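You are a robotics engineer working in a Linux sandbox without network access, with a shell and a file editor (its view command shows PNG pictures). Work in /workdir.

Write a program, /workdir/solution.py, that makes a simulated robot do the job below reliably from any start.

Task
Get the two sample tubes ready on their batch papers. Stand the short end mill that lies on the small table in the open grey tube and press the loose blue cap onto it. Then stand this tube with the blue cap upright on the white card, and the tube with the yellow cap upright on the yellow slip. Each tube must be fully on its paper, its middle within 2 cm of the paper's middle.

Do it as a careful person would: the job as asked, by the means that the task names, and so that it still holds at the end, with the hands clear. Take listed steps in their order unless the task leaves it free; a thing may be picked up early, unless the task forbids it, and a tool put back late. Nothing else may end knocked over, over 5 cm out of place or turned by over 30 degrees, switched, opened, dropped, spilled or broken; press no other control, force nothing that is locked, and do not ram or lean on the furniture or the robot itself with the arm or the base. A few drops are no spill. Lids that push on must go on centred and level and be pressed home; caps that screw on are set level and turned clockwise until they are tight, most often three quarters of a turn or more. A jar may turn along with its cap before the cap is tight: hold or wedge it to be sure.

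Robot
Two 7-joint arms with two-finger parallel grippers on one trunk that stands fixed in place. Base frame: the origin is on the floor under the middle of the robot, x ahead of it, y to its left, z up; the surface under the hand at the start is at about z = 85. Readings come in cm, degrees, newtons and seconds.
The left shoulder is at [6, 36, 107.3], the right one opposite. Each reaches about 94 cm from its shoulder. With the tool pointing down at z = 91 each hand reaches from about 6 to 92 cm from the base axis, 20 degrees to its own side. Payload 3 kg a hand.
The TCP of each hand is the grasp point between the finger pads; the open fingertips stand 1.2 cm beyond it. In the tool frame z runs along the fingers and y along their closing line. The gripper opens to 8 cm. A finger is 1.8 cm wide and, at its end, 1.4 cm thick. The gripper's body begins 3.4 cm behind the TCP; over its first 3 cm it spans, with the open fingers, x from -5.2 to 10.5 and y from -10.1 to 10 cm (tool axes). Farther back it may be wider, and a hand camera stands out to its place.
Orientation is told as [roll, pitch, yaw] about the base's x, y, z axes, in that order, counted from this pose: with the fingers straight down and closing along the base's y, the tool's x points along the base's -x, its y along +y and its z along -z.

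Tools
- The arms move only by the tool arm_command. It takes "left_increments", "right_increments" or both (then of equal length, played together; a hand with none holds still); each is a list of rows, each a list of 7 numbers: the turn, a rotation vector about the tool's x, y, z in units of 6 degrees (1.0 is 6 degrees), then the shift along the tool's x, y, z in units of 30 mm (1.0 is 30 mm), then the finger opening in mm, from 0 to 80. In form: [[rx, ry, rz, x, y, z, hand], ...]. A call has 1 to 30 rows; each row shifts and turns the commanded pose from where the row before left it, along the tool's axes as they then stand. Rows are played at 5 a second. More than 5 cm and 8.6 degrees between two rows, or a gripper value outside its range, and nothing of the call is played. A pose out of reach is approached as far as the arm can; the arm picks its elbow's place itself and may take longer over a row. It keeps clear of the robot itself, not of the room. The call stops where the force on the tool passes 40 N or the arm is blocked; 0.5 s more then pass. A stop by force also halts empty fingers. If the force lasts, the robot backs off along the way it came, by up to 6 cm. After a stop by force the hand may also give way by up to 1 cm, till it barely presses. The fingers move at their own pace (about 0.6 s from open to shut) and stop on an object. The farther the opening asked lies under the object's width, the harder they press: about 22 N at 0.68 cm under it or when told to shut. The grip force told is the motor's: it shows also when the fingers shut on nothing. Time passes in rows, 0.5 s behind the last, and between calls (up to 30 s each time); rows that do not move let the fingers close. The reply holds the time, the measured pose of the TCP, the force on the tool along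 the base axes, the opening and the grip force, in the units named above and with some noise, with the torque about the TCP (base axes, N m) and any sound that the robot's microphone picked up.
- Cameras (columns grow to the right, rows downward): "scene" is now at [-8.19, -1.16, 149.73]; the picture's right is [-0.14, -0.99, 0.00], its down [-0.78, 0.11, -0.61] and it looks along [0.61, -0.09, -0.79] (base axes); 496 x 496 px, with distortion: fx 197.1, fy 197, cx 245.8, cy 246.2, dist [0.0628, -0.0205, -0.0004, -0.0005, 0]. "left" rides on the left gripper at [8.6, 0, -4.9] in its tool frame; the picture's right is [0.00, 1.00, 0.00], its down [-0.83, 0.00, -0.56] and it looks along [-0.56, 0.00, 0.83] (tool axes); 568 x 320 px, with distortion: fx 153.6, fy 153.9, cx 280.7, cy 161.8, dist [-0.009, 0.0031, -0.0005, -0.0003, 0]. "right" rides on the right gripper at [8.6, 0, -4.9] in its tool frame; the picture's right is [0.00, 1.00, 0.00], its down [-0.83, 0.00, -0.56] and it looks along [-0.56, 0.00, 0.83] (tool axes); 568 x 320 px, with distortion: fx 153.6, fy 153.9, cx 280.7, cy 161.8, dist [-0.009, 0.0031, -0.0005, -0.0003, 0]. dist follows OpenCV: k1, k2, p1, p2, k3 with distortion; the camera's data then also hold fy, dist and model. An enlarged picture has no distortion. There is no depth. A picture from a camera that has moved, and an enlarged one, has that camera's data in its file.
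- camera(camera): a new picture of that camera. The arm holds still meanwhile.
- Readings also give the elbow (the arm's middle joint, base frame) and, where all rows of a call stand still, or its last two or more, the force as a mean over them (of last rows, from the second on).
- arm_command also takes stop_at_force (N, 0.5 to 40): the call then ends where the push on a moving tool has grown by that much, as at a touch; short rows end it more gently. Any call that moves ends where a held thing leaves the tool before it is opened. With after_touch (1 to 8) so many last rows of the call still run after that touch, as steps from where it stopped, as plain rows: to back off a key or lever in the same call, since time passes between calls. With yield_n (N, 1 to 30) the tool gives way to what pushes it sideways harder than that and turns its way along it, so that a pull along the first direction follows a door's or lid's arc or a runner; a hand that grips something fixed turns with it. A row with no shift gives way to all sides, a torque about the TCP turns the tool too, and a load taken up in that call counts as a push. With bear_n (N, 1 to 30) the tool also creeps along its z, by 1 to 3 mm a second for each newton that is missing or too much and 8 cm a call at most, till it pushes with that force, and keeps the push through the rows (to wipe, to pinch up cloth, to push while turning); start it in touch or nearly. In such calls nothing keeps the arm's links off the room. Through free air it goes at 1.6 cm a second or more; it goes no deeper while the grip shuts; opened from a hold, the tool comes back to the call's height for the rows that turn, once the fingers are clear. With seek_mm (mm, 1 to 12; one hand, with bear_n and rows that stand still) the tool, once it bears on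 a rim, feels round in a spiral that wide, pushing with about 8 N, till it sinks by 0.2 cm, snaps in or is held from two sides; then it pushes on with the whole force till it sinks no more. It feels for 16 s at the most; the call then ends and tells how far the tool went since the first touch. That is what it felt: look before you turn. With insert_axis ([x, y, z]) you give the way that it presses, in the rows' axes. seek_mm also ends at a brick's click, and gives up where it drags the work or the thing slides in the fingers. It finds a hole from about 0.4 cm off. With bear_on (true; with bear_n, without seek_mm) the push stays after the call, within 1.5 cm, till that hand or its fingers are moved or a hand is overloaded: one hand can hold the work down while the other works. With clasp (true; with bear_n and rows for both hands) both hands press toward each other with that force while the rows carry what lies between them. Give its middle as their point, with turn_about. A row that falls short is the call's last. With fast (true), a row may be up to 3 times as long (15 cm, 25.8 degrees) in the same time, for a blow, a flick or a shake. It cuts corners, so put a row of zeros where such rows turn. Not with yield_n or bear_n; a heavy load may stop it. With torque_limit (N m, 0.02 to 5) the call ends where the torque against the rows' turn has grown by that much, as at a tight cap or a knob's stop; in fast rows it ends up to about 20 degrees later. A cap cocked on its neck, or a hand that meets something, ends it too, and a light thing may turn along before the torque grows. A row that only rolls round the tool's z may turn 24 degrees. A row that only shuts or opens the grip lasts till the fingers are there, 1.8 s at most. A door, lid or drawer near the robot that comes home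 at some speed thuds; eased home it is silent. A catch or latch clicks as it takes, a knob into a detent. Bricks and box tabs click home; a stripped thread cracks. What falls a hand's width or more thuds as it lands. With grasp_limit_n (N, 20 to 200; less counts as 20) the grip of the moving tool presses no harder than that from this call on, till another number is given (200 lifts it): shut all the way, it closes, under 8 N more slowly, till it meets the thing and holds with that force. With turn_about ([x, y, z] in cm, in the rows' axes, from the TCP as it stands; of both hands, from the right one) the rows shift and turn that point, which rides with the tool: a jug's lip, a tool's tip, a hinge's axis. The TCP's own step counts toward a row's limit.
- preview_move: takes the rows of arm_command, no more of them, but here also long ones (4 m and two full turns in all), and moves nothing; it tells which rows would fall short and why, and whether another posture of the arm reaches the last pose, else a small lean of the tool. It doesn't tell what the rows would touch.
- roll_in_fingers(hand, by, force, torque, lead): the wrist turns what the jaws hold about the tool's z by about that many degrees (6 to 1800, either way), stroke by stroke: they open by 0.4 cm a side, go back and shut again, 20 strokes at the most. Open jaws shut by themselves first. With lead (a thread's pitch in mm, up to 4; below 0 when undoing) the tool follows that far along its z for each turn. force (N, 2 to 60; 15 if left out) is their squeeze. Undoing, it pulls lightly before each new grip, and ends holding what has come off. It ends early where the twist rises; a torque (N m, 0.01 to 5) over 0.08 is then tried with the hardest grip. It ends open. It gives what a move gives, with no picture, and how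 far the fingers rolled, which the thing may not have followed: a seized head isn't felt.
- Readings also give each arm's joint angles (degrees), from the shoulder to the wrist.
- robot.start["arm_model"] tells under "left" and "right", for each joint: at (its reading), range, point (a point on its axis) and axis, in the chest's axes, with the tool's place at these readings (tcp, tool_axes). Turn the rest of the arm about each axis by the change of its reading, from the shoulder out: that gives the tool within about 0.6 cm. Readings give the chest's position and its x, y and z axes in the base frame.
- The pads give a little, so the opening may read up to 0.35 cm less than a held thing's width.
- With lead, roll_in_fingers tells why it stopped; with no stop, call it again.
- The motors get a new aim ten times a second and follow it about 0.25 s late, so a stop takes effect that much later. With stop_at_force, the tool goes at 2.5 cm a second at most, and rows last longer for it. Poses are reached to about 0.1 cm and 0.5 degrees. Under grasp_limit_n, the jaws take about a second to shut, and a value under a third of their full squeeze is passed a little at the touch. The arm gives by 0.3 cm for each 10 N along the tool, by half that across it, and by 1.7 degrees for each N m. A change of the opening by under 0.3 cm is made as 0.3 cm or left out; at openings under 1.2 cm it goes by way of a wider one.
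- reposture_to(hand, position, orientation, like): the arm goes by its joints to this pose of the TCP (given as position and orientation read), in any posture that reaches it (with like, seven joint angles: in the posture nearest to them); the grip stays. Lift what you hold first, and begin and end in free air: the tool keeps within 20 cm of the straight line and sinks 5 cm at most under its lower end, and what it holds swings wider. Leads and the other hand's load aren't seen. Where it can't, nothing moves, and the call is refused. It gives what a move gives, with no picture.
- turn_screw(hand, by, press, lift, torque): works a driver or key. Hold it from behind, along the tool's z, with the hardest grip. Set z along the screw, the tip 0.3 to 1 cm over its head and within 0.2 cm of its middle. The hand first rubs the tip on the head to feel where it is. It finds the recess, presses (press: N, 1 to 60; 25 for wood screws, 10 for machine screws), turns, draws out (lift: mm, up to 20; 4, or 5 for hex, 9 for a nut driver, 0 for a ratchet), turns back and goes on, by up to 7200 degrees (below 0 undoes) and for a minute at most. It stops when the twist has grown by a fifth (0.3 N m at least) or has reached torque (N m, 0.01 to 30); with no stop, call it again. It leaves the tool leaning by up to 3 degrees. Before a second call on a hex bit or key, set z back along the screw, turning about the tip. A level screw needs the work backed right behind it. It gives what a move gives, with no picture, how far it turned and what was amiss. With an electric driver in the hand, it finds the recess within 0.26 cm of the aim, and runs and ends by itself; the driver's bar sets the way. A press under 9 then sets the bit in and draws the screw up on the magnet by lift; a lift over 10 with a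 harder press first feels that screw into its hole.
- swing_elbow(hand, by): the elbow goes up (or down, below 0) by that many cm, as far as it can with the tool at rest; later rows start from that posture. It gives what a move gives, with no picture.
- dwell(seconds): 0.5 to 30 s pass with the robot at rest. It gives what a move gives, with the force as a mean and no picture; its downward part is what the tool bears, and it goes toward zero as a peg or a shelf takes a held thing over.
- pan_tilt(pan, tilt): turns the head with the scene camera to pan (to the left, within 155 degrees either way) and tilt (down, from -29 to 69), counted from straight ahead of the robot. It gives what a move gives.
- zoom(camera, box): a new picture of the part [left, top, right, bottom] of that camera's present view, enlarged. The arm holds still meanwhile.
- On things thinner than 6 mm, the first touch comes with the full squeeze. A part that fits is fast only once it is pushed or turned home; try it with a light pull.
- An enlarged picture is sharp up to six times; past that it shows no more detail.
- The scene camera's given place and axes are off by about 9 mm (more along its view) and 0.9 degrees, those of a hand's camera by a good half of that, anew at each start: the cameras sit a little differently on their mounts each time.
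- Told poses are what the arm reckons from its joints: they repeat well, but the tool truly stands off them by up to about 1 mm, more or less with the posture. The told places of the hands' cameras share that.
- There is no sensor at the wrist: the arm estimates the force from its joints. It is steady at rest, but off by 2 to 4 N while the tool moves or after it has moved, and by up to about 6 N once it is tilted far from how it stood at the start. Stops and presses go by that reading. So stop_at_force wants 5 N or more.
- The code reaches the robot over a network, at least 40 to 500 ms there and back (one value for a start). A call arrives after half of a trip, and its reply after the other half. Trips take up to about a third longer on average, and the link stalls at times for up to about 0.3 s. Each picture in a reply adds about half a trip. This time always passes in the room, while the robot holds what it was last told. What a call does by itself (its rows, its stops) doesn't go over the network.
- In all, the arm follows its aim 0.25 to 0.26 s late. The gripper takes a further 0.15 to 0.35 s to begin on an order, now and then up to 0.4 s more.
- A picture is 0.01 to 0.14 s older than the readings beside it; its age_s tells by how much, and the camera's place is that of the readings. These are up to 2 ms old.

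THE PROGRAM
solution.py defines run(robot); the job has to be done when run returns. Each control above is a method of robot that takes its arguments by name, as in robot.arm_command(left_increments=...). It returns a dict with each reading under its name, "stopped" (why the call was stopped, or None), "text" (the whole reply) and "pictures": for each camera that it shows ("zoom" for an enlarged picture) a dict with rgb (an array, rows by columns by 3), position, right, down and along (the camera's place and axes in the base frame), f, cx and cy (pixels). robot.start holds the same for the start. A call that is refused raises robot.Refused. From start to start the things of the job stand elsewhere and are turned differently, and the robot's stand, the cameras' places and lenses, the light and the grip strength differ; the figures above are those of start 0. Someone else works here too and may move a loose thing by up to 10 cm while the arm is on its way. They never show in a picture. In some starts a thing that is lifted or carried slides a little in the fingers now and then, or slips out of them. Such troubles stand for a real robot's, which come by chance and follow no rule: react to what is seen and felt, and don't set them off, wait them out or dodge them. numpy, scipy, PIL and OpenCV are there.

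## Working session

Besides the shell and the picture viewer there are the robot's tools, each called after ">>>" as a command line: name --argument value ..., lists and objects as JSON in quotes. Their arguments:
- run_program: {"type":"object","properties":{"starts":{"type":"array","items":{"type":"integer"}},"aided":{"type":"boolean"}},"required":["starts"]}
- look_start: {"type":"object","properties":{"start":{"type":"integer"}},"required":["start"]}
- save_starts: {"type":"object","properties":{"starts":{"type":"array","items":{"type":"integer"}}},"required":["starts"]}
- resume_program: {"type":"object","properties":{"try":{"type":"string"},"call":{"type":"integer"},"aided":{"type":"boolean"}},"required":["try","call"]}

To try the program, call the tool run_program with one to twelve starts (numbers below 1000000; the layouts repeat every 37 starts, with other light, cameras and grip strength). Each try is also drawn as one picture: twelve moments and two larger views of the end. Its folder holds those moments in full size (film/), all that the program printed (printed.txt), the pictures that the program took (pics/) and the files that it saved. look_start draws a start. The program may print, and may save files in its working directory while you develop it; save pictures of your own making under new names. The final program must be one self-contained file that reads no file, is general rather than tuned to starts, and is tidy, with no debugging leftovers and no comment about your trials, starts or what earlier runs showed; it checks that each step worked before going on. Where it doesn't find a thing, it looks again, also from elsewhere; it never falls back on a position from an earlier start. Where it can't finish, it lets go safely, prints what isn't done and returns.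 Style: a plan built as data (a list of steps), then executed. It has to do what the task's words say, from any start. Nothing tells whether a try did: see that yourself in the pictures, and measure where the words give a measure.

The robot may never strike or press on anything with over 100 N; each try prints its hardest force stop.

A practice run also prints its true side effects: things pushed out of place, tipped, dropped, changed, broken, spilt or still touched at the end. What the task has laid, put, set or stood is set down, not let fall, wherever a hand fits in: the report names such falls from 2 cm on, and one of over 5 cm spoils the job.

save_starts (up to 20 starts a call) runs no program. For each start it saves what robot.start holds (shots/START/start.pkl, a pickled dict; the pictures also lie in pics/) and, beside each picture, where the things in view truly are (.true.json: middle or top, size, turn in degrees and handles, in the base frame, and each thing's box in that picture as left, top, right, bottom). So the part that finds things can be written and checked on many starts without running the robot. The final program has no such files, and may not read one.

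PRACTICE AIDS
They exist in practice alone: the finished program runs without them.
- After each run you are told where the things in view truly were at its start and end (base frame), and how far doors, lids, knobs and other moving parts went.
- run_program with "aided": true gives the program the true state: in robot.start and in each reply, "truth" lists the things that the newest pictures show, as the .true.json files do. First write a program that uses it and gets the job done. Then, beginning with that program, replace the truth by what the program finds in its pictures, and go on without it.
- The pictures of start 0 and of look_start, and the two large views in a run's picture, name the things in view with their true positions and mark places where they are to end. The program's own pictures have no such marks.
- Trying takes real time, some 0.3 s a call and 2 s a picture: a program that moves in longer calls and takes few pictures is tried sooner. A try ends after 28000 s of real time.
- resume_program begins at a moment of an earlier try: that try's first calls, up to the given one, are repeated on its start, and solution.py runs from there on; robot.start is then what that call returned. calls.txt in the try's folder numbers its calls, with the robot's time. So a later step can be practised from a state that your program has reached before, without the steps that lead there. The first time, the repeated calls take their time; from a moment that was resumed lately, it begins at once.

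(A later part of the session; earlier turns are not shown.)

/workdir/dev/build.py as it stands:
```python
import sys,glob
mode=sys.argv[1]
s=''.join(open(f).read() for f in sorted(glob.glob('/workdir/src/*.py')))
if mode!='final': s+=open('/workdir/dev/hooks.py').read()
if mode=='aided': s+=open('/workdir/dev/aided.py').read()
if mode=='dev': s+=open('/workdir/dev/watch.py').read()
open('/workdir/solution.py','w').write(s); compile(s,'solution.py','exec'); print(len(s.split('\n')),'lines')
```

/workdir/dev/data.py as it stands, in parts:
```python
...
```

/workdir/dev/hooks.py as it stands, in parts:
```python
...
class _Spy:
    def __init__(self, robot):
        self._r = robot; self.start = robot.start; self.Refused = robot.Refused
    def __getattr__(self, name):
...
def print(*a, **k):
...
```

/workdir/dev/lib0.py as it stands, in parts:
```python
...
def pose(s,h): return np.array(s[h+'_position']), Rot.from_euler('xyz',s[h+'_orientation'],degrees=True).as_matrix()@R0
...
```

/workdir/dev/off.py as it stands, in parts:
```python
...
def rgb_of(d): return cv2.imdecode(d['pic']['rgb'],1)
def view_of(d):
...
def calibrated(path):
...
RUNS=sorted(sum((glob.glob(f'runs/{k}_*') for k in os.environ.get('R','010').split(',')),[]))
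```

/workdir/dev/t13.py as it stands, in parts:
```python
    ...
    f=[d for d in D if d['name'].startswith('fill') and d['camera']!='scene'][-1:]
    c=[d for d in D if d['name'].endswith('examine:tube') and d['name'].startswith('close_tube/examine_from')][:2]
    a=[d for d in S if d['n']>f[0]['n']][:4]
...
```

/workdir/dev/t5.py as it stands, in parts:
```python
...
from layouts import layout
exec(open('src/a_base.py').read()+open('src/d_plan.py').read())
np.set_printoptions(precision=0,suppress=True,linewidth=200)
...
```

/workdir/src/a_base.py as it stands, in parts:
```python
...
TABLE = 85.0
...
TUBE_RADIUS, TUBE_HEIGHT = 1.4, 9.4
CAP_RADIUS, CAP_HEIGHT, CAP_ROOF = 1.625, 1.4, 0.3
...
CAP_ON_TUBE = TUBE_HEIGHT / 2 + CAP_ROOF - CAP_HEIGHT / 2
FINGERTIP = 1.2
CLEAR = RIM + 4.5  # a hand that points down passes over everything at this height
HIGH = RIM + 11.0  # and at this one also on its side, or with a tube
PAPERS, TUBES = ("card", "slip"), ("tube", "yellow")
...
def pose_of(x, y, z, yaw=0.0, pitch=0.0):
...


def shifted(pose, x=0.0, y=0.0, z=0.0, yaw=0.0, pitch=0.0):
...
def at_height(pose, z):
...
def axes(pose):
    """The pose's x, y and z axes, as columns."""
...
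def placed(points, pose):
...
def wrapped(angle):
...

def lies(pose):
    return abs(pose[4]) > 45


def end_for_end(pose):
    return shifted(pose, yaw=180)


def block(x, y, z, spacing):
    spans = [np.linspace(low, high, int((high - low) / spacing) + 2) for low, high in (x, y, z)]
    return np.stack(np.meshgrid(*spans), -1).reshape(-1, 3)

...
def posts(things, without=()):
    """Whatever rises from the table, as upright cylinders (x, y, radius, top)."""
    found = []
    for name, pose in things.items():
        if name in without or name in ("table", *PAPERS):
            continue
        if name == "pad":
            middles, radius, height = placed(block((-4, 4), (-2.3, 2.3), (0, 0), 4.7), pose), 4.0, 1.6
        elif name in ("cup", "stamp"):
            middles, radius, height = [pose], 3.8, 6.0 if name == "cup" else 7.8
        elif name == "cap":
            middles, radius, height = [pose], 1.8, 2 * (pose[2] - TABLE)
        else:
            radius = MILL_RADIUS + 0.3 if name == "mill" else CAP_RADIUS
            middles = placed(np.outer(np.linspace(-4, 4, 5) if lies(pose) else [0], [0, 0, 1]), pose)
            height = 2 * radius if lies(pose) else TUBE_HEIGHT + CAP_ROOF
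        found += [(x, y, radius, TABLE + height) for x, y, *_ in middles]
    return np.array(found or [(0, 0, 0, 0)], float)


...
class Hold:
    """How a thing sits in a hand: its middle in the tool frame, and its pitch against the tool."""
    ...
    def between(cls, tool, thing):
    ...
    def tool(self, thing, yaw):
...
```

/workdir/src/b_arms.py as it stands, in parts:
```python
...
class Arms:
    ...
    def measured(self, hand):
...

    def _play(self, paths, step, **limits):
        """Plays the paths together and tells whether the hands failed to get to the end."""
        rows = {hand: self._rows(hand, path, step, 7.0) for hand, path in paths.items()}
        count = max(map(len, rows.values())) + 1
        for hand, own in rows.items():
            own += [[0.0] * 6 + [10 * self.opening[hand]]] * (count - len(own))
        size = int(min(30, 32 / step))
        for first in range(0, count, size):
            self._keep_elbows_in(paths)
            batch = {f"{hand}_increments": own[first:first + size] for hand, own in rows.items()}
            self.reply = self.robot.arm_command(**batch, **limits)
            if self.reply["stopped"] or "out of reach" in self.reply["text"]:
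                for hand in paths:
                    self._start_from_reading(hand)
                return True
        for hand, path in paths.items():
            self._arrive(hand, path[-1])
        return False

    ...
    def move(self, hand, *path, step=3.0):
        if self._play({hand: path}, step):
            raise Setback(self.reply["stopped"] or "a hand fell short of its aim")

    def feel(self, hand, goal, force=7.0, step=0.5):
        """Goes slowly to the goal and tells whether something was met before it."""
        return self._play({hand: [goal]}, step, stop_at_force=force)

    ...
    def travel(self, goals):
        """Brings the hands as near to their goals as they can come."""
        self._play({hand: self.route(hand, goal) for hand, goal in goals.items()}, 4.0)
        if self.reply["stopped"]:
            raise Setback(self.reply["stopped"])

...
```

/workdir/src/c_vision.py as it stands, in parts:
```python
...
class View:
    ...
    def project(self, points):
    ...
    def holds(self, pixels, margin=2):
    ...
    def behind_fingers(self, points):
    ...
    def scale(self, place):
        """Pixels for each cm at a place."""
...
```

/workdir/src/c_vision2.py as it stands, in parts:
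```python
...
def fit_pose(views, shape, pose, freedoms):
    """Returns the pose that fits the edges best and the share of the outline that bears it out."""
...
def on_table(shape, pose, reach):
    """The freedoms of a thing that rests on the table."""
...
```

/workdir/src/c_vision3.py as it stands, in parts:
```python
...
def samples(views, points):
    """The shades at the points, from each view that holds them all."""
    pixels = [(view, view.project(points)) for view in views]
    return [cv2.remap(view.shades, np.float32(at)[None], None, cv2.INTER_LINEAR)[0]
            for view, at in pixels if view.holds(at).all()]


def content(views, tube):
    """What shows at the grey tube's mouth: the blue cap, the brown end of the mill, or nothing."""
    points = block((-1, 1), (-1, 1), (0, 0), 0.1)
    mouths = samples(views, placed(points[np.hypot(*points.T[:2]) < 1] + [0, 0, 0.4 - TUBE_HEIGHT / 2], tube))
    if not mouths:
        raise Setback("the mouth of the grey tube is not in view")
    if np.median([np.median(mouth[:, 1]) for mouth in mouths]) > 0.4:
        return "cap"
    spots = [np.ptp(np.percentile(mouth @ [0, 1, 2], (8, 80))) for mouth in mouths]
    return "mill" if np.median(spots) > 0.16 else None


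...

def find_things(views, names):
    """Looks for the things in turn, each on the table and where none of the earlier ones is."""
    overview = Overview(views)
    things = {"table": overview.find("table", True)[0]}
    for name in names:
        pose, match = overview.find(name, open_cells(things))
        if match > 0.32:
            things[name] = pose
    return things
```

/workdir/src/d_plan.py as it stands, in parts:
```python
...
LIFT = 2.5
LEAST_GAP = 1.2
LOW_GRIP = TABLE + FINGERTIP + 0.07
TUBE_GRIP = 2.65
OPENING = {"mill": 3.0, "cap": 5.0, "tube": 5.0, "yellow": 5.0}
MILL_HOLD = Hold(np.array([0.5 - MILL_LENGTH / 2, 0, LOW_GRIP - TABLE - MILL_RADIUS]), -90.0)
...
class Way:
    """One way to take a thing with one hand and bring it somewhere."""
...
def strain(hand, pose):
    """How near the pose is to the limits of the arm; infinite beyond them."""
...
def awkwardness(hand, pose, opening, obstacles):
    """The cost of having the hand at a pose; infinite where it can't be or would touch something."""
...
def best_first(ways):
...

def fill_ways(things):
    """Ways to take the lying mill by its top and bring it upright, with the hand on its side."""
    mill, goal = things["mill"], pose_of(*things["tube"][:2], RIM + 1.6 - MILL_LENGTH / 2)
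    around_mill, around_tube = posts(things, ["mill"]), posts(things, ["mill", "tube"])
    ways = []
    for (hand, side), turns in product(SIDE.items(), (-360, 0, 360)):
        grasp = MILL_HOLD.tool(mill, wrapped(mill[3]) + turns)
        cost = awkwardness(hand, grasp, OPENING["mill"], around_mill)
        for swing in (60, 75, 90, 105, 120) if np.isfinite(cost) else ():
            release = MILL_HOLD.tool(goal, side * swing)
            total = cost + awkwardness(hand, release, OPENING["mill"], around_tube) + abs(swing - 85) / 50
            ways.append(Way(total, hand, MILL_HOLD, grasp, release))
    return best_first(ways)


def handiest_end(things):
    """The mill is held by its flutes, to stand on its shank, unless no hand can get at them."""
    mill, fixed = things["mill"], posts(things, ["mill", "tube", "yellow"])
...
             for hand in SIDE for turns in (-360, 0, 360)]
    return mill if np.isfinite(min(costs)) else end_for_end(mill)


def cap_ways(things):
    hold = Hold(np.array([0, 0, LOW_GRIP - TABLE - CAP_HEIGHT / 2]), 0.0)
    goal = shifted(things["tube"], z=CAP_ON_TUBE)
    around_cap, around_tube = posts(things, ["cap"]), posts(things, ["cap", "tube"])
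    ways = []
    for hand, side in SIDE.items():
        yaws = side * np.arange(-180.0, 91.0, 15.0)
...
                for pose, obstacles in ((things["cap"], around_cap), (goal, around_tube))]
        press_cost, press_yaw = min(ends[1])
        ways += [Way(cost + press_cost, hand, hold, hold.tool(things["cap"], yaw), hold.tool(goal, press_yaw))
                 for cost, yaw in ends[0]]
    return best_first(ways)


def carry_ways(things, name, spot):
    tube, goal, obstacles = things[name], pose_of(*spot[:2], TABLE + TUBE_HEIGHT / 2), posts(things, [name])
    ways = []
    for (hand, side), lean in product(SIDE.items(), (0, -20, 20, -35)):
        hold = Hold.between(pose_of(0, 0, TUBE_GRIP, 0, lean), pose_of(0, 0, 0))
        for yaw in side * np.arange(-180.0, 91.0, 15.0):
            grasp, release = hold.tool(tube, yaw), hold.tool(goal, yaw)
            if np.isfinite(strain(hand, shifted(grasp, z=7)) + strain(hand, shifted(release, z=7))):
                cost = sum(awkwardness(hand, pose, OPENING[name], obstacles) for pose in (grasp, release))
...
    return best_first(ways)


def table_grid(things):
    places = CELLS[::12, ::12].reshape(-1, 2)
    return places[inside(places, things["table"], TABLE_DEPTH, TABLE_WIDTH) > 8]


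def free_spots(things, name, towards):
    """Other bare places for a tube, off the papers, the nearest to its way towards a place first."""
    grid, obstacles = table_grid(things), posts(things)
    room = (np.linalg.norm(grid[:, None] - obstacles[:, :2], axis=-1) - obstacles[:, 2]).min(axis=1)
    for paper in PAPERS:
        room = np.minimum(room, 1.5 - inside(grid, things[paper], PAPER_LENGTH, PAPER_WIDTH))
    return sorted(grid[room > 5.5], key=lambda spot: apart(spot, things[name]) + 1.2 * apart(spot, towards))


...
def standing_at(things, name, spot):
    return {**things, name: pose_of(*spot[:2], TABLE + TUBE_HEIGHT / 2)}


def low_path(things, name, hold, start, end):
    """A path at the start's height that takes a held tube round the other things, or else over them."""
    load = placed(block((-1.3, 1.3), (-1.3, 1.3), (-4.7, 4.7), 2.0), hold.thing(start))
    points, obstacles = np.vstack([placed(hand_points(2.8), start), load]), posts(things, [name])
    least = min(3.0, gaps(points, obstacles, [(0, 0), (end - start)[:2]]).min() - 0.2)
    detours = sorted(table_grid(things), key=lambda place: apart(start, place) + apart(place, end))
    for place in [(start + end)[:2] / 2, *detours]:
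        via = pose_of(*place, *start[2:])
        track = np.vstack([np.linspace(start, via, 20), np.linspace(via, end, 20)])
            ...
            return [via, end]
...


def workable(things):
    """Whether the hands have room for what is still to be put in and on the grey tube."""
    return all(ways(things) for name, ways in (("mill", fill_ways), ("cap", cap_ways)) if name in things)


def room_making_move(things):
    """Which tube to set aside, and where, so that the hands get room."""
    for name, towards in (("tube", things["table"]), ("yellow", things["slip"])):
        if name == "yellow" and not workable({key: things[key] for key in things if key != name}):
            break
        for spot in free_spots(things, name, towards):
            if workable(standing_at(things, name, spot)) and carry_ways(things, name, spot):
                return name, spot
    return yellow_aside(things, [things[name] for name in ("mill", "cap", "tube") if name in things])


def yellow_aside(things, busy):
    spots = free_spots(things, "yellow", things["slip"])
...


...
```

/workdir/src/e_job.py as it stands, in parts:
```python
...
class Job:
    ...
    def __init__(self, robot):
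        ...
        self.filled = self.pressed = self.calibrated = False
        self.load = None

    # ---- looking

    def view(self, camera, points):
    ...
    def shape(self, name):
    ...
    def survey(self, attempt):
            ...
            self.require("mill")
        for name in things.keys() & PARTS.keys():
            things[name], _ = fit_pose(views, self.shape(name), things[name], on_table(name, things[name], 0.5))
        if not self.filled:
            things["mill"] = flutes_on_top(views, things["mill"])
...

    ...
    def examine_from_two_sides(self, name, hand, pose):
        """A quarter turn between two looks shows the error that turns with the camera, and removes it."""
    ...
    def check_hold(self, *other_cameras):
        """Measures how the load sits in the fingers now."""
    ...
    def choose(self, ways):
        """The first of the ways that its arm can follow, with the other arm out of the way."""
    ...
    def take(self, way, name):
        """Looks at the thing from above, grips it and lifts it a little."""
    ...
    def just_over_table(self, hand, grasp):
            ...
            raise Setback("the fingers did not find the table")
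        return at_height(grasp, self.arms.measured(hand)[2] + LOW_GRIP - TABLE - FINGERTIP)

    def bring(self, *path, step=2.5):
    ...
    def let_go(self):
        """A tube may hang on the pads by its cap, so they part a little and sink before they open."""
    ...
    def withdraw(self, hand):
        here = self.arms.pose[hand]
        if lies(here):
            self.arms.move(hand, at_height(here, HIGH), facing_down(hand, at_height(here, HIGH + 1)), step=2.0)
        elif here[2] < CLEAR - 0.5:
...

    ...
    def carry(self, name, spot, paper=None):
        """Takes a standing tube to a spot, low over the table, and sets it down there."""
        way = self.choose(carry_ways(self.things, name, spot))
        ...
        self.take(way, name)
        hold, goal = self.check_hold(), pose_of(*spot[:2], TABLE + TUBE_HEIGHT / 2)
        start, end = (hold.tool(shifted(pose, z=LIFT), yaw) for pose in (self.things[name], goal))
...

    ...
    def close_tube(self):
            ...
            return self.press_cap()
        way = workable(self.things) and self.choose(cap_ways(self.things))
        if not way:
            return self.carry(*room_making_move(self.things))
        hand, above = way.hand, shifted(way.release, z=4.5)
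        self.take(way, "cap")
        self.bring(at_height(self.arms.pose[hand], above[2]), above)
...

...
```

```bash
cd /workdir && grep -B2 -E " e-?5[1-9] " runs/013_start0/log.txt | sed 's/ F \[[^,]*,[^,]*,/ F/' | dev/sq 120 | cut -d' ' -f1,3- | head -8; python3 - <<'E'
p='src/a_base.py'; s=open(p).read()
s=s.replace('''def lies(pose):
    return abs(pose[4]) > 45


def end_for_end(pose):
    return shifted(pose, yaw=180)
''','''def lies(pose):
    return 60 < abs(pose[4]) < 120


def end_for_end(pose):
    return shifted(pose, yaw=180) if lies(pose) else shifted(pose, pitch=-180)


def moved_to(pose, place):
    return pose_of(*place[:2], *pose[2:])
''')
s=s.replace("FINGERTIP = 1.2\n","FINGERTIP, FINGER_WIDTH = 1.2, 1.8\n")
open(p,'w').write(s)

p='src/c_vision3.py'; s=open(p).read()
s=s.replace('''def content(views, tube):''','''def disc(radius, z):
    points = block((-radius, radius), (-radius, radius), (z, z), 0.1)
    return points[np.hypot(*points.T[:2]) < radius]


def content(views, tube):''')
s=s.replace('''    points = block((-1, 1), (-1, 1), (0, 0), 0.1)
    mouths = samples(views, placed(points[np.hypot(*points.T[:2]) < 1] + [0, 0, 0.4 - TUBE_HEIGHT / 2], tube))
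''','''    mouths = samples(views, placed(disc(1.0, 0.4 - TUBE_HEIGHT / 2), tube))
''')
s=s.replace('''def find_things(''','''def hollowness(views, cap):
    """Above 0 if the cap's top shows the light and shade of a hollow, below 0 if it shows as a plain roof."""
    total = 0.0
    for view in views:
        sight = cap[:3] - view.position
        facing = axes(cap)[:, 2] @ sight / np.linalg.norm(sight)
        for face in samples([view], placed(disc(1.25, -CAP_HEIGHT / 2), cap)):
            total += max(0, facing - 0.2) * min(np.ptp(np.percentile(face[:, 0], (10, 90))) - 0.15, 0.12)
    return total


def resting_cap(views, found):
    """The pose of the loose cap, which after a fall may lie on its roof or on its side."""
    fits = [fit_pose(views, "cap", found, on_table("cap", found, 0.5))]
    for yaw in range(0, 180, 15) if fits[0][1] < 0.75 else ():
        start = pose_of(*found[:2], TABLE + CAP_RADIUS, yaw, -90)
        fits.append(fit_pose(views, "cap", start, on_table("cap", start, 1.0)))
    cap, _ = max(fits, key=lambda fit: fit[1])
    return min(cap, end_for_end(cap), key=partial(hollowness, views))


def find_things(''')
s=s.replace('''    pixels = [(view, view.project(points)) for view in views]
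''','''    pixels = [(view, view.project(points)) for view in views if not view.behind_fingers(points).any()]
''')
open(p,'w').write(s)

p='src/d_plan.py'; s=open(p).read()
s=s.replace('''LOW_GRIP = TABLE + FINGERTIP + 0.07
''','''TIP_GAP = 0.07
LOW_GRIP = TABLE + FINGERTIP + TIP_GAP
SWINGS = (60, 75, 90, 105, 120)  # yaws, towards its own side, at which a hand can tip far over
''')
s=s.replace('''def fill_ways(things):''','''def hold_on(name, pose, lean):
    """A tube is held just under its cap, and the cap as deep as the table lets a hand at this pitch."""
    tips = FINGERTIP * np.cos(np.radians(lean)) + FINGER_WIDTH / 2 * abs(np.sin(np.radians(lean)))
    height = pose[2] + TUBE_GRIP if name in TUBES else TABLE + tips + TIP_GAP
    return Hold.between(pose_of(0, 0, height, 0, lean), pose_of(0, 0, pose[2], 0, pose[4]))


def grasp_yaws(pose, side):
    return wrapped(pose[3]) + np.array([-360, 0, 360]) if lies(pose) else side * np.arange(-180.0, 91.0, 15.0)


def fill_ways(things):''')
s=s.replace('''    for (hand, side), turns in product(SIDE.items(), (-360, 0, 360)):
        grasp = MILL_HOLD.tool(mill, wrapped(mill[3]) + turns)
        cost = awkwardness(hand, grasp, OPENING["mill"], around_mill)
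        for swing in (60, 75, 90, 105, 120) if np.isfinite(cost) else ():
            release = MILL_HOLD.tool(goal, side * swing)
            total = cost + awkwardness(hand, release, OPENING["mill"], around_tube) + abs(swing - 85) / 50
            ways.append(Way(total, hand, MILL_HOLD, grasp, release))
''','''    for hand, side in SIDE.items():
        for yaw in grasp_yaws(mill, side):
            grasp = MILL_HOLD.tool(mill, yaw)
            cost = awkwardness(hand, grasp, OPENING["mill"], around_mill)
            for swing in SWINGS if np.isfinite(cost) else ():
                release = MILL_HOLD.tool(goal, side * swing)
                total = cost + awkwardness(hand, release, OPENING["mill"], around_tube) + abs(swing - 85) / 50
                ways.append(Way(total, hand, MILL_HOLD, grasp, release))
''')
s=s.replace('''    costs = [awkwardness(hand, MILL_HOLD.tool(mill, wrapped(mill[3]) + turns), OPENING["mill"], fixed)
             for hand in SIDE for turns in (-360, 0, 360)]''','''    costs = [awkwardness(hand, MILL_HOLD.tool(mill, yaw), OPENING["mill"], fixed)
             for hand, side in SIDE.items() for yaw in grasp_yaws(mill, side)]''')
s=s.replace('''    hold = Hold(np.array([0, 0, LOW_GRIP - TABLE - CAP_HEIGHT / 2]), 0.0)
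    goal = shifted(things["tube"], z=CAP_ON_TUBE)
''','''    hold, goal = hold_on("cap", things["cap"], 0), shifted(things["tube"], z=CAP_ON_TUBE)
''')
s=s.replace('''        yaws = side * np.arange(-180.0, 91.0, 15.0)
        ends = [[(awkwardness(hand, hold.tool(pose, yaw), OPENING["cap"], obstacles), yaw) for yaw in yaws]
''','''        ends = [[(awkwardness(hand, hold.tool(pose, yaw), OPENING["cap"], obstacles), yaw)
                 for yaw in grasp_yaws(pose, side)]
''')
a=s.index('def carry_ways'); b=s.index('def table_grid')
s=s[:a]+'''def turning_ways(things):
    """Ways to give a fallen cap a quarter turn towards upright, low over where it lies."""
    cap, obstacles = things["cap"], posts(things, ["cap"])
    hold, ways = hold_on("cap", cap, -33), []
    for (hand, side), swing in product(SIDE.items(), SWINGS):
        for yaw in grasp_yaws(cap, side) if lies(cap) else [side * swing]:
            grasp = hold.tool(cap, yaw)
            release = pose_of(*grasp[:3], side * swing, 51)
            costs = [awkwardness(hand, pose, OPENING["cap"], obstacles) for pose in np.linspace(grasp, release, 9)]
            ways.append(Way(max(costs) + abs(release[3] - yaw) / 100, hand, hold, grasp, release))
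    return best_first(ways)


def carry_ways(things, name, spot):
    thing, obstacles = things[name], posts(things, [name])
    ways = []
    for (hand, side), lean in product(SIDE.items(), (0, -20, 20, -35)):
        hold = hold_on(name, thing, lean)
        for yaw in grasp_yaws(thing, side):
            grasp, release = hold.tool(thing, yaw), hold.tool(moved_to(thing, spot), yaw)
            if np.isfinite(strain(hand, shifted(grasp, z=7)) + strain(hand, shifted(release, z=7))):
                cost = sum(awkwardness(hand, pose, OPENING[name], obstacles) for pose in (grasp, release))
                ways.append(Way(cost + abs(lean) / 5, hand, hold, grasp, release))
    return best_first(ways)


'''+s[b:]
s=s.replace('''    return {**things, name: pose_of(*spot[:2], TABLE + TUBE_HEIGHT / 2)}''','''    return {**things, name: moved_to(things[name], spot)}''')
s=s.replace('''Other bare places for a tube,''','''Other bare places for a thing,''').replace("takes a held tube round","takes a held thing round")
s=s.replace('''    """Whether the hands have room for what is still to be put in and on the grey tube."""
    return all(ways(things) for name, ways in (("mill", fill_ways), ("cap", cap_ways)) if name in things)
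''','''    """Whether the hands have room for what is still to be put in and on the grey tube."""
    if "mill" in things and not fill_ways(things):
        return False
    return bool(turning_ways(things) if things["cap"][4] else cap_ways(things))
''')
a=s.index('def room_making_move'); b=s.index('def yellow_aside')
s=s[:a]+'''def room_making_move(things):
    """What to set aside, and where, so that the hands get room."""
    for name, towards in (("cap" if things["cap"][4] else "tube", things["table"]), ("yellow", things["slip"])):
        if name == "yellow" and not workable({key: things[key] for key in things if key != name}):
            break
        for spot in free_spots(things, name, towards):
            if workable(standing_at(things, name, spot)) and carry_ways(things, name, spot):
                return name, spot
    return yellow_aside(things, [things[name] for name in ("mill", "cap", "tube") if name in things])


'''+s[b:]
open(p,'w').write(s)

p='src/e_job.py'; s=open(p).read()
s=s.replace('''        for name in things.keys() & PARTS.keys():
            things[name], _ = fit_pose(views, self.shape(name), things[name], on_table(name, things[name], 0.5))
''','''        for name in things.keys() & PARTS.keys() - {"cap"}:
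            things[name], _ = fit_pose(views, self.shape(name), things[name], on_table(name, things[name], 0.5))
        if "cap" in things:
            things["cap"] = resting_cap(views, things["cap"])
''')
s=s.replace('''        if name == "cap":
            self.examine_from_two_sides(name, hand, above)
''','''        if name == "cap" and not self.things[name][4]:
            self.examine_from_two_sides(name, hand, above)
''')
s=s.replace("self.arms.measured(hand)[2] + LOW_GRIP - TABLE - FINGERTIP)","self.arms.measured(hand)[2] + TIP_GAP)")
s=s.replace('''"""Takes a standing tube to a spot,''','''"""Takes a thing to a spot,''')
s=s.replace("hold, goal = self.check_hold(), pose_of(*spot[:2], TABLE + TUBE_HEIGHT / 2)","hold, goal = self.check_hold(), moved_to(self.things[name], spot)")
s=s.replace('''        way = workable(self.things) and self.choose(cap_ways(self.things))
        if not way:
            return self.carry(*room_making_move(self.things))
        hand, above = way.hand, shifted(way.release, z=4.5)
''','''        has_fallen_over = self.things["cap"][4] != 0
        way = self.choose(turning_ways(self.things) if has_fallen_over else cap_ways(self.things))
        if not way:
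            return self.carry(*room_making_move(self.things))
        return self.turn_cap(way) if has_fallen_over else self.put_cap_on(way)

    def turn_cap(self, way):
        self.take(way, "cap")
        release = moved_to(way.release, self.arms.pose[way.hand])
        self.bring(shifted(release, z=LIFT), shifted(release, z=1.0))
        self.arms.feel(way.hand, shifted(release, z=-0.5), force=5.0, step=0.15)
        self.let_go()
        self.withdraw(way.hand)

    def put_cap_on(self, way):
        hand, above = way.hand, shifted(way.release, z=4.5)
''')
s=s.replace('''        if lies(here):
            self.arms.move(hand, at_height(here, HIGH), facing''','''        if here[4] > 45:
            self.arms.move(hand, at_height(here, HIGH), facing''')
open(p,'w').write(s)
E
grep -n "lies(" src/*.py | cut -c1-140
```

```text
[593 stand_back/withdraw r [59.95 -20.48 98.9] [0. 0. 75.] F 0.9] w 5.0 0.1 e-28 
[594 survey/table_views l [40.03 26.23 117.69] [0. 0. -47.] F 1.2] w 7.97 0.1 e40 
[594 survey/table_views r [40.04 -24.27 116.91] [-0. 0. 60.] F -0.2] w 8.0 0.1 e-53 
src/a_base.py:74:def lies(pose):
src/a_base.py:79:    return shifted(pose, yaw=180) if lies(pose) else shifted(pose, pitch=-180)
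src/a_base.py:111:            middles = placed(np.outer(np.linspace(-4, 4, 5) if lies(pose) else [0], [0, 0, 1]), pose)
src/a_base.py:112:            height = 2 * radius if lies(pose) else TUBE_HEIGHT + CAP_ROOF
src/c_vision2.py:139:    return freedoms + [pose_of(0, 0, 0, 8)] if lies(pose) or shape in PAPERS else freedoms
src/d_plan.py:54:    within = -195 < twist < (135 if lies(pose) else 100) and -225 <= SIDE[hand] * pose[3] <= 120
src/d_plan.py:82:    return wrapped(pose[3]) + np.array([-360, 0, 360]) if lies(pose) else side * np.arange(-180.0, 91.0, 15.0)
src/d_plan.py:128:        for yaw in grasp_yaws(cap, side) if lies(cap) else [side * swing]:
src/d_plan.py:171:    if not lies(way.release):
src/e_job.py:187:        return way.hold.tool(thing, way.grasp[3] + (wrapped(thing[3] - way.grasp[3]) if lies(thing) else 0))
```

```bash
cd /workdir && python3 - <<'E'
p='src/d_plan.py'; s=open(p).read()
s=s.replace("(135 if lies(pose) else 100)","(135 if pose[4] > 45 else 100)")
open(p,'w').write(s)
p='src/b_arms.py'; s=open(p).read()
s=s.replace("def _play(self, paths, step, **limits):","def _play(self, paths, step, size, **limits):")
s=s.replace('''"""Plays the paths together and tells whether''','''"""Plays the paths together, so many rows a call, and tells whether''')
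s=s.replace("        size = int(min(30, 32 / step))\n","")
s=s.replace("if self._play({hand: path}, step):","if self._play({hand: path}, step, int(min(30, 32 / step))):")
s=s.replace("self._play({hand: [goal]}, step, stop_at_force=force)","self._play({hand: [goal]}, step, 30, stop_at_force=force)")
s=s.replace("for hand, goal in goals.items()}, 4.0)","for hand, goal in goals.items()}, 4.0, 5)")
open(p,'w').write(s)
p='dev/hooks.py'; s=open(p).read()
s=s.replace("self._r = robot; self.start = robot.start; self.Refused = robot.Refused","""self._r = robot; self.start = dict(robot.start); self.Refused = robot.Refused
        if 'left' not in (self.start.get('pictures') or {}):
            self.start['pictures'] = {h: robot.camera(camera=h)['pictures'][h] for h in SIDE}""")
open(p,'w').write(s)
E
python3 dev/build.py dev; sed -n '220,226p' runs/013_start0/calls.txt | cut -c1-150
```

```text
1458 lines
220 357.9 s arm_command
221 359.7 s arm_command
222 362.2 s arm_command
223 364.6 s arm_command
224 366.4 s arm_command
225 366.6 s zoom
226 367.0 s zoom
```

>>> resume_program --try "013_start0" --call 221 --aided true

```text
start 0: the program ran to its end; ended at 1847 s after 891 calls; force stops 0; side effects: none; picture: runs/015_start0/film.png
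truly, at the start (base frame, cm): short sample mill middle [56.5, 7.0, 85.5], turned 90.0 degrees; tube top [58.2, 11.5, 85.4], turned 72.0 degrees; short tool tube middle [58.2, 11.5, 89.7], turned 72.0 degrees; batch card middle [68.0, -24.0, 85.0], turned 90.0 degrees; short tool tube middle [39.5, 19.4, 89.7], turned 55.0 degrees; spent batch slip middle [66.0, 20.0, 85.0], its own corners [[69.8, 13.7, 85.0], [69.8, 26.3, 85.0], [62.2, 26.3, 85.0], [62.2, 13.6, 85.0]], 100% lying open; tube cap middle [39.5, 19.4, 94.0], turned 55.0 degrees; rubber stamp middle [50.0, -27.0, 88.9], turned 90.0 degrees; tube cap middle [54.0, -14.0, 85.7], turned 90.0 degrees; ink pad middle [33.0, -22.0, 85.8], turned 90.0 degrees; emergency stop middle [64.7, -62.0, 113.0], slid to -0.0 (shut 0.0, open 0.8); sample cup middle [30.0, 0.0, 88.0], turned 90.0 degrees
truly, at the end (base frame, cm): tube top [68.0, -24.0, 85.4], turned 70.0 degrees; short tool tube middle [68.0, -24.0, 89.7], turned 70.0 degrees; batch card middle [68.0, -24.0, 85.0], turned 90.0 degrees; short tool tube middle [66.1, 19.9, 89.7], turned 55.0 degrees; spent batch slip middle [66.1, 20.0, 85.0], its own corners [[69.9, 13.6, 85.0], [69.8, 26.3, 85.0], [62.2, 26.3, 85.0], [62.3, 13.6, 85.0]], 100% lying open; tube cap middle [66.1, 19.9, 94.0], turned 55.0 degrees; tube cap middle [68.0, -24.0, 94.1], turned 159.0 degrees; rubber stamp middle [50.0, -27.0, 88.9], turned 90.0 degrees; ink pad middle [33.0, -22.0, 85.8], turned 90.0 degrees
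truly, parts that move: emergency stop slides from 0 (shut) to 8 (open) mm: -0 at the start, -0 to -0 on the way, -0 at the end
setback: stopped in row 12 (right hand): the held thing left the tool; the commanded pose is now the measured 
setback: stopped in row 1 (right hand): the held thing left the tool; the commanded pose is now the measured o
all steps done
```

```bash
cd /workdir && grep -E "SURVEY|PRINT|let_go|PREVIEW" runs/015_start0/log.txt | sed 's/ F \[[^,]*,[^,]*,/ F/; s#close_tube/##; s/table\[.*cap\[/cap[/; s/mill\[[^ ]* *[^ ]* *[^ ]*$//' | dev/sq 125 | cut -d' ' -f1,3- | head -60
```

```text
[37 SURVEY mill cap[60. -20.8 0.]0.92 mill[47.8 -23.2 160.]0.22
[60 carry/let_go r [63.08 -12.13 86.35] [-0. -2. 75.] F 1.9] w 5.0 0.1 e-30 cap[63.1 -12.1 85.7]t180
[72 SURVEY mill cap[63.1 -12.1 0.]0.89 mill[47.8 -23.2 160.]0.20
[95 turn_cap/let_go r [63.03 -11.98 86.79] [0. 51. -60.] F 0.2] w 4.95 0.1 e-36 cap[63.5 -11. 86.6]t90
[107 SURVEY mill cap[63.5 -11.1 119.6]0.68 mill[47.5 -23.8 170.]0.22
[125 PRINT setback: row 12: the held thing left the tool; the commanded pose is now the measured one
[126 stand_back/put_back/let_go r [63.36 -10.95 89.04] [0. 34. -23.] F -1.3] w 5.03 0.0 e-24 
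[139 SURVEY mill cap[66.6 -10.3 0.]0.84 mill[50.5 -31.5 120.]0.23
[164 turn_cap/let_go r [66.49 -10.17 86.73] [-0. 51. -60.] F -0.3] w 4.97 0.0 e-38 cap[66.4 -9.4 86.6]t90
[175 SURVEY mill cap[66.5 -9.5 118.6]0.67 mill[47.5 -23.8 170.]0.22
[196 turn_cap/let_go r [66.38 -9.46 86.43] [0. 51. -75.] F 2.5] w 5.0 0.0 e-28 cap[66.5 -9.7 85.7]t180
[208 SURVEY mill cap[66.5 -9.8 0.]0.90 mill[47.5 -23.8 170.]0.23
[231 turn_cap/let_go r [66.47 -9.74 86.76] [-0. 51. -60.] F 0.6] w 5.05 0.1 e-36 cap[66.3 -8.9 86.6]t90
[242 SURVEY mill cap[66.3 -9. 118.5]0.68 mill[47.5 -23.8 170.]0.22
[263 turn_cap/let_go r [66.36 -8.92 86.45] [0. 51. -75.] F 0.6] w 5.0 0.1 e-27 cap[66.4 -9.1 85.7]t180
[275 SURVEY mill cap[66.4 -9.3 0.]0.89 mill[47.5 -23.8 170.]0.23
[297 turn_cap/let_go r [66.34 -9.09 86.73] [0. 51. -60.] F 1.4] w 4.97 0.0 e-38 cap[66.8 -8.1 86.6]t89
[308 SURVEY mill cap[67.1 -8. 118.5]0.68 mill[47.5 -23.8 170.]0.24
[329 turn_cap/let_go r [67.06 -8.02 86.42] [0. 51. -75.] F 1.7] w 4.97 0.0 e-28 cap[67.2 -8.2 85.7]t180
[340 SURVEY mill cap[67.2 -8.4 0.]0.89 mill[47.5 -23.8 170.]0.22
[362 carry/let_go r [69.12 0.11 86.33] [-0. -5. 60.] F 0.0] w 5.0 0.0 e-20 cap[69.2 0.2 85.7]t180
[373 SURVEY mill cap[69.2 0.1 0.]0.89 mill[47.5 -23.8 170.]0.22
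[395 turn_cap/let_go r [69.1 0.22 86.86] [0. 51. -60.] F 1.8] w 4.97 0.1 e-32 cap[68.4 0.5 86.6]t90
[406 SURVEY mill cap[68.5 0.4 117.2]0.68 mill[47.5 -23.8 170.]0.22
[427 turn_cap/let_go r [68.37 0.41 86.42] [0. 51. -90.] F -1.7] w 4.97 0.0 e-24 cap[68.4 0.4 85.7]t180
[439 SURVEY mill cap[68.4 0.3 0.]0.90 mill[47.8 -23.2 160.]0.20
[462 turn_cap/let_go r [68.38 0.36 86.79] [0. 51. -60.] F 2.1] w 4.95 0.0 e-31 cap[68.8 1.4 86.6]t90
[473 SURVEY mill cap[68.9 1.4 117.2]0.69 mill[52.8 -30.5 170.]0.21
[494 turn_cap/let_go r [68.84 1.44 86.44] [0. 51. -90.] F -1.6] w 5.0 0.0 e-23 cap[68.9 1.3 85.7]t180
[506 SURVEY mill cap[68.9 1.2 0.]0.90 mill[47.5 -23.8 170.]0.22
[528 turn_cap/let_go r [68.84 1.32 86.77] [-0. 51. -60.] F 1.7] w 5.0 0.1 e-34 cap[68.5 1.8 86.6]t90
[539 SURVEY mill cap[68.6 1.6 117.3]0.69 mill[47.5 -23.8 170.]0.23
[560 turn_cap/let_go r [68.47 1.64 86.42] [0. 51. -90.] F 1.0] w 4.97 0.0 e-26 cap[68.5 1.6 85.7]t180
[571 SURVEY mill cap[68.5 1.5 0.]0.89 mill[47.5 -23.8 170.]0.21
[593 turn_cap/let_go r [68.45 1.57 86.77] [-0. 51. -60.] F 1.2] w 4.95 0.0 e-32 cap[67.4 1.8 86.6]t90
[604 SURVEY mill cap[67.5 1.6 116.8]0.69 mill[47.5 -23.8 170.]0.23
[622 PRINT setback: row 1: the held thing left the tool; the commanded pose is now the measured one
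[623 stand_back/put_back/let_go r [67.35 1.67 89.04] [-0. -2. 42.] F -1.0] w 4.97 0.1 e-20 
[632 SURVEY mill cap[70.9 2.4 0.]0.90 mill[50.2 -31.5 120.]0.22
[656 turn_cap/let_go l [70.98 2.52 86.61] [0. 51. 60.] F -0.3] w 4.95 0.0 e35 cap[70.4 2.1 86.6]t90
[672 SURVEY mill cap[70.5 1.9 61.8]0.65 mill[47.8 -23.2 160.]0.21
[699 turn_cap/let_go l [70.64 2.1 86.49] [0. 51. 60.] F -1.3] w 5.0 0.1 e37 cap[70.6 2. 85.7]t0
[715 SURVEY mill cap[70.7 1.9 0.]0.90 mill[47.8 -23.2 160.]0.21
[788 put_cap_on/let_go l [50.95 0.05 94.76] [0. 0. -75.] F 1.0] w 4.95 0.1 e36 mill[50.9 0.2 89.8]t0 tube[50.9 0.1 89
[803 SURVEY cap cap[60.2 -0.2 0.]0.17 mill[47.5 -23.8 170.]0.22
[831 deliver/carry/let_go r [67.96 -24.05 92.44] [0. -0. 60.] F 0.6] w 3.27 0.0 e-29 
[832 deliver/carry/let_go r [68. -24.05 92.23] [0. -0. 60.] F 0.1] w 3.27 0.0 e-29 
[833 deliver/carry/let_go r [68. -24.05 92.21] [0. -0. 60.] F -0.1] w 4.97 0.1 e-29 
[848 SURVEY cap cap[72.2 -21. 0.]0.23 mill[52.5 -30.5 170.]0.21
[874 deliver/carry/let_go l [66.08 19.9 92.32] [0. -1. -45.] F 0.6] w 3.23 0.1 e22 yellow[66.1 19.9 89.7]t0
[875 deliver/carry/let_go l [66.1 19.92 92.01] [0. -1. -45.] F 0.1] w 3.23 0.0 e22 
[876 deliver/carry/let_go l [66.1 19.91 92.02] [0. -1. -45.] F 0.1] w 5.03 0.1 e22 
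[889 SURVEY cap cap[72.2 -21. 0.]0.23 mill[52.8 -30.5 170.]0.21
[889 PRINT all steps done
```

```bash
cd /workdir && cat > dev/t25.py <<'E'
exec(open('dev/off.py').read())
D,m=calibrated('runs/015_start0'); ims=[]
def crop(d,im,r=2.6):
    v=view_of(d); c=d['truth']['cap'][0]; u=v.project(c); k=r*v.scale(c)
    if not v.holds(u): return np.zeros((160,160,3),np.uint8)
    return cv2.resize(cv2.getRectSubPix(im,(int(2*k),int(2*k)),tuple(map(float,u))),(160,160),interpolation=cv2.INTER_CUBIC)
S=[d for d in D if d['name'].endswith('survey/table_views')]; S=[S[i:i+4] for i in range(0,len(S),4)]
for s in S:
    c,_,tilt=s[-1]['truth']['cap']
    if not 80<tilt<100: continue
    V=[view_of(d) for d in s]; yaw=60 if s[0]['n']>650 else -60
    p,sup=fit_pose(V,'cap',pose_of(*c,yaw,-90),on_table('cap',pose_of(*c,yaw,-90),0.6))
    out=[]
    for q in (p,end_for_end(p)):
        for v in V:
            sight=q[:3]-v.position; f=axes(q)[:,2]@sight/np.linalg.norm(sight)
            for face in samples([v],placed(disc(1.25,-CAP_HEIGHT/2),q)):
                if f>0: out.append(f"{'roof' if q is p else 'open'} {v.camera[0]} f{f:.2f} c{np.ptp(np.percentile(face[:,0],(10,90))):.2f} l{np.median(face[:,0]):.2f}")
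    print(s[0]['n'],round(sup,2),' | '.join(out))
    if s[0]['n'] in (S[2][0]['n'],) or s[0]['n']>650:
        nxt=[d for d in D if d['n']>s[-1]['n'] and 'examine:cap' in d['name']][0]
        ims+=[crop(d,rgb_of(d)) for d in s+[nxt]]
montage(ims,5,'dev/m.png',1)
E
python3 dev/t25.py
```

```text
104 0.95 roof l f0.79 c0.34 l-1.28 | roof s f0.47 c0.19 l-1.19 | open r f0.33 c0.46 l-0.56
172 0.91 roof l f0.80 c0.36 l-1.24 | roof s f0.45 c0.25 l-1.19 | open r f0.32 c0.61 l-0.58
239 0.92 roof l f0.80 c0.32 l-1.26 | roof s f0.44 c0.24 l-1.18 | open r f0.34 c0.53 l-0.58
305 0.96 roof l f0.80 c0.29 l-1.27 | roof s f0.43 c0.18 l-0.98 | roof s f0.43 c0.20 l-1.13 | open r f0.35 c0.65 l-0.57
403 0.99 roof l f0.75 c0.33 l-1.35 | roof s f0.34 c0.19 l-0.96 | roof s f0.34 c0.22 l-1.14 | open r f0.45 c0.62 l-0.68
470 0.98 roof l f0.75 c0.30 l-1.31 | roof s f0.33 c0.22 l-0.90 | roof s f0.33 c0.21 l-1.12 | open r f0.46 c0.61 l-0.71
536 1.0 roof l f0.74 c0.29 l-1.28 | roof s f0.33 c0.26 l-0.93 | roof s f0.33 c0.22 l-1.09 | open r f0.46 c0.62 l-0.63
601 0.97 roof l f0.74 c0.36 l-1.36 | roof s f0.33 c0.24 l-0.94 | roof s f0.33 c0.20 l-1.09 | open r f0.47 c0.60 l-0.70
669 0.98 roof s f0.38 c0.16 l-0.39 | roof r f0.78 c0.17 l-0.48 | roof s f0.38 c0.13 l-0.62 | open l f0.38 c0.93 l-1.60
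```

View /workdir/dev/m.png

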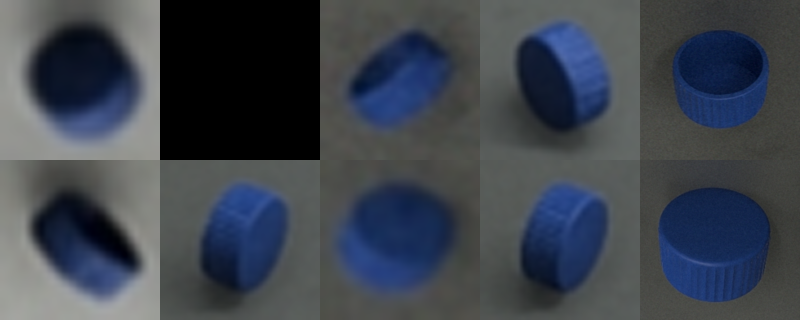

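```bash
cd /workdir && python3 - <<'E'
p='src/a_base.py'; s=open(p).read()
s=s.replace("return shifted(pose, yaw=180) if lies(pose) else shifted(pose, pitch=-180)","return shifted(pose, yaw=180)")
open(p,'w').write(s)
p='src/c_vision3.py'; s=open(p).read()
a=s.index('def hollowness'); b=s.index('def find_things(')
s=s[:a]+'''def resting_cap(views, found, likely_yaw):
    """The pose of the loose cap, which after a fall may lie on its side, or on its roof and show its hollow."""
    fits = [fit_pose(views, "cap", found, on_table("cap", found, 0.5))]
    for turn in range(-90, 90, 15) if fits[0][1] < 0.75 else ():
        start = pose_of(*found[:2], TABLE + CAP_RADIUS, likely_yaw + turn, -90)
        fits.append(fit_pose(views, "cap", start, on_table("cap", start, 1.0)))
    cap, _ = max(fits, key=lambda fit: fit[1])
    faces = samples(views, placed(disc(1.25, -CAP_HEIGHT / 2), cap))
    shaded = [np.ptp(np.percentile(face[:, 0], (10, 90))) > 0.17 for face in faces]
    return shifted(cap, pitch=-180) if not lies(cap) and 2 * sum(shaded) > len(shaded) else cap


'''+s[b:]
open(p,'w').write(s)
p='src/e_job.py'; s=open(p).read()
s=s.replace('resting_cap(views, things["cap"])','resting_cap(views, things["cap"], self.cap_yaw)')
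s=s.replace("        self.load = None\n\n    # ---- looking","        self.load = None\n        self.cap_yaw = 0.0\n\n    # ---- looking")
s=s.replace('''        self.arms.feel(way.hand, shifted(release, z=-0.5), force=5.0, step=0.15)
''','''        self.arms.feel(way.hand, shifted(release, z=-0.5), force=5.0, step=0.15)
        self.cap_yaw = release[3]
''')
open(p,'w').write(s)
E
python3 dev/build.py dev
cat > dev/t26.py <<'E'
exec(open('dev/off.py').read())
from collections import Counter
C=Counter()
for r in RUNS[int(sys.argv[1])::2]:
    D,m=calibrated(r)
    S=[d for d in D if d['name'].endswith('survey/table_views')]; S=[S[i:i+4] for i in range(0,len(S),4)]
    for s in S[:(22 if r.endswith('start0') else 3)]:
        c,_,tilt=s[-1]['truth']['cap']
        if c[2]>87: continue
        p=resting_cap([view_of(d) for d in s],pose_of(*np.round(c[:2]*4)/4+0.1,85.7),-60)
        C[(round(tilt/90)*90,round(p[4]))]+=1
print(C)
E
(R=010,012,013,015 python3 dev/t26.py 0 > /tmp/a0 2>&1 &  R=010,012,013,015 python3 dev/t26.py 1 > /tmp/a1 2>&1; wait); grep -hv "paper err" /tmp/a0 /tmp/a1
```

```text
1451 lines
Counter({(0, 0): 48, (90, -90): 17, (180, -180): 17})
Counter({(0, 0): 44})
```

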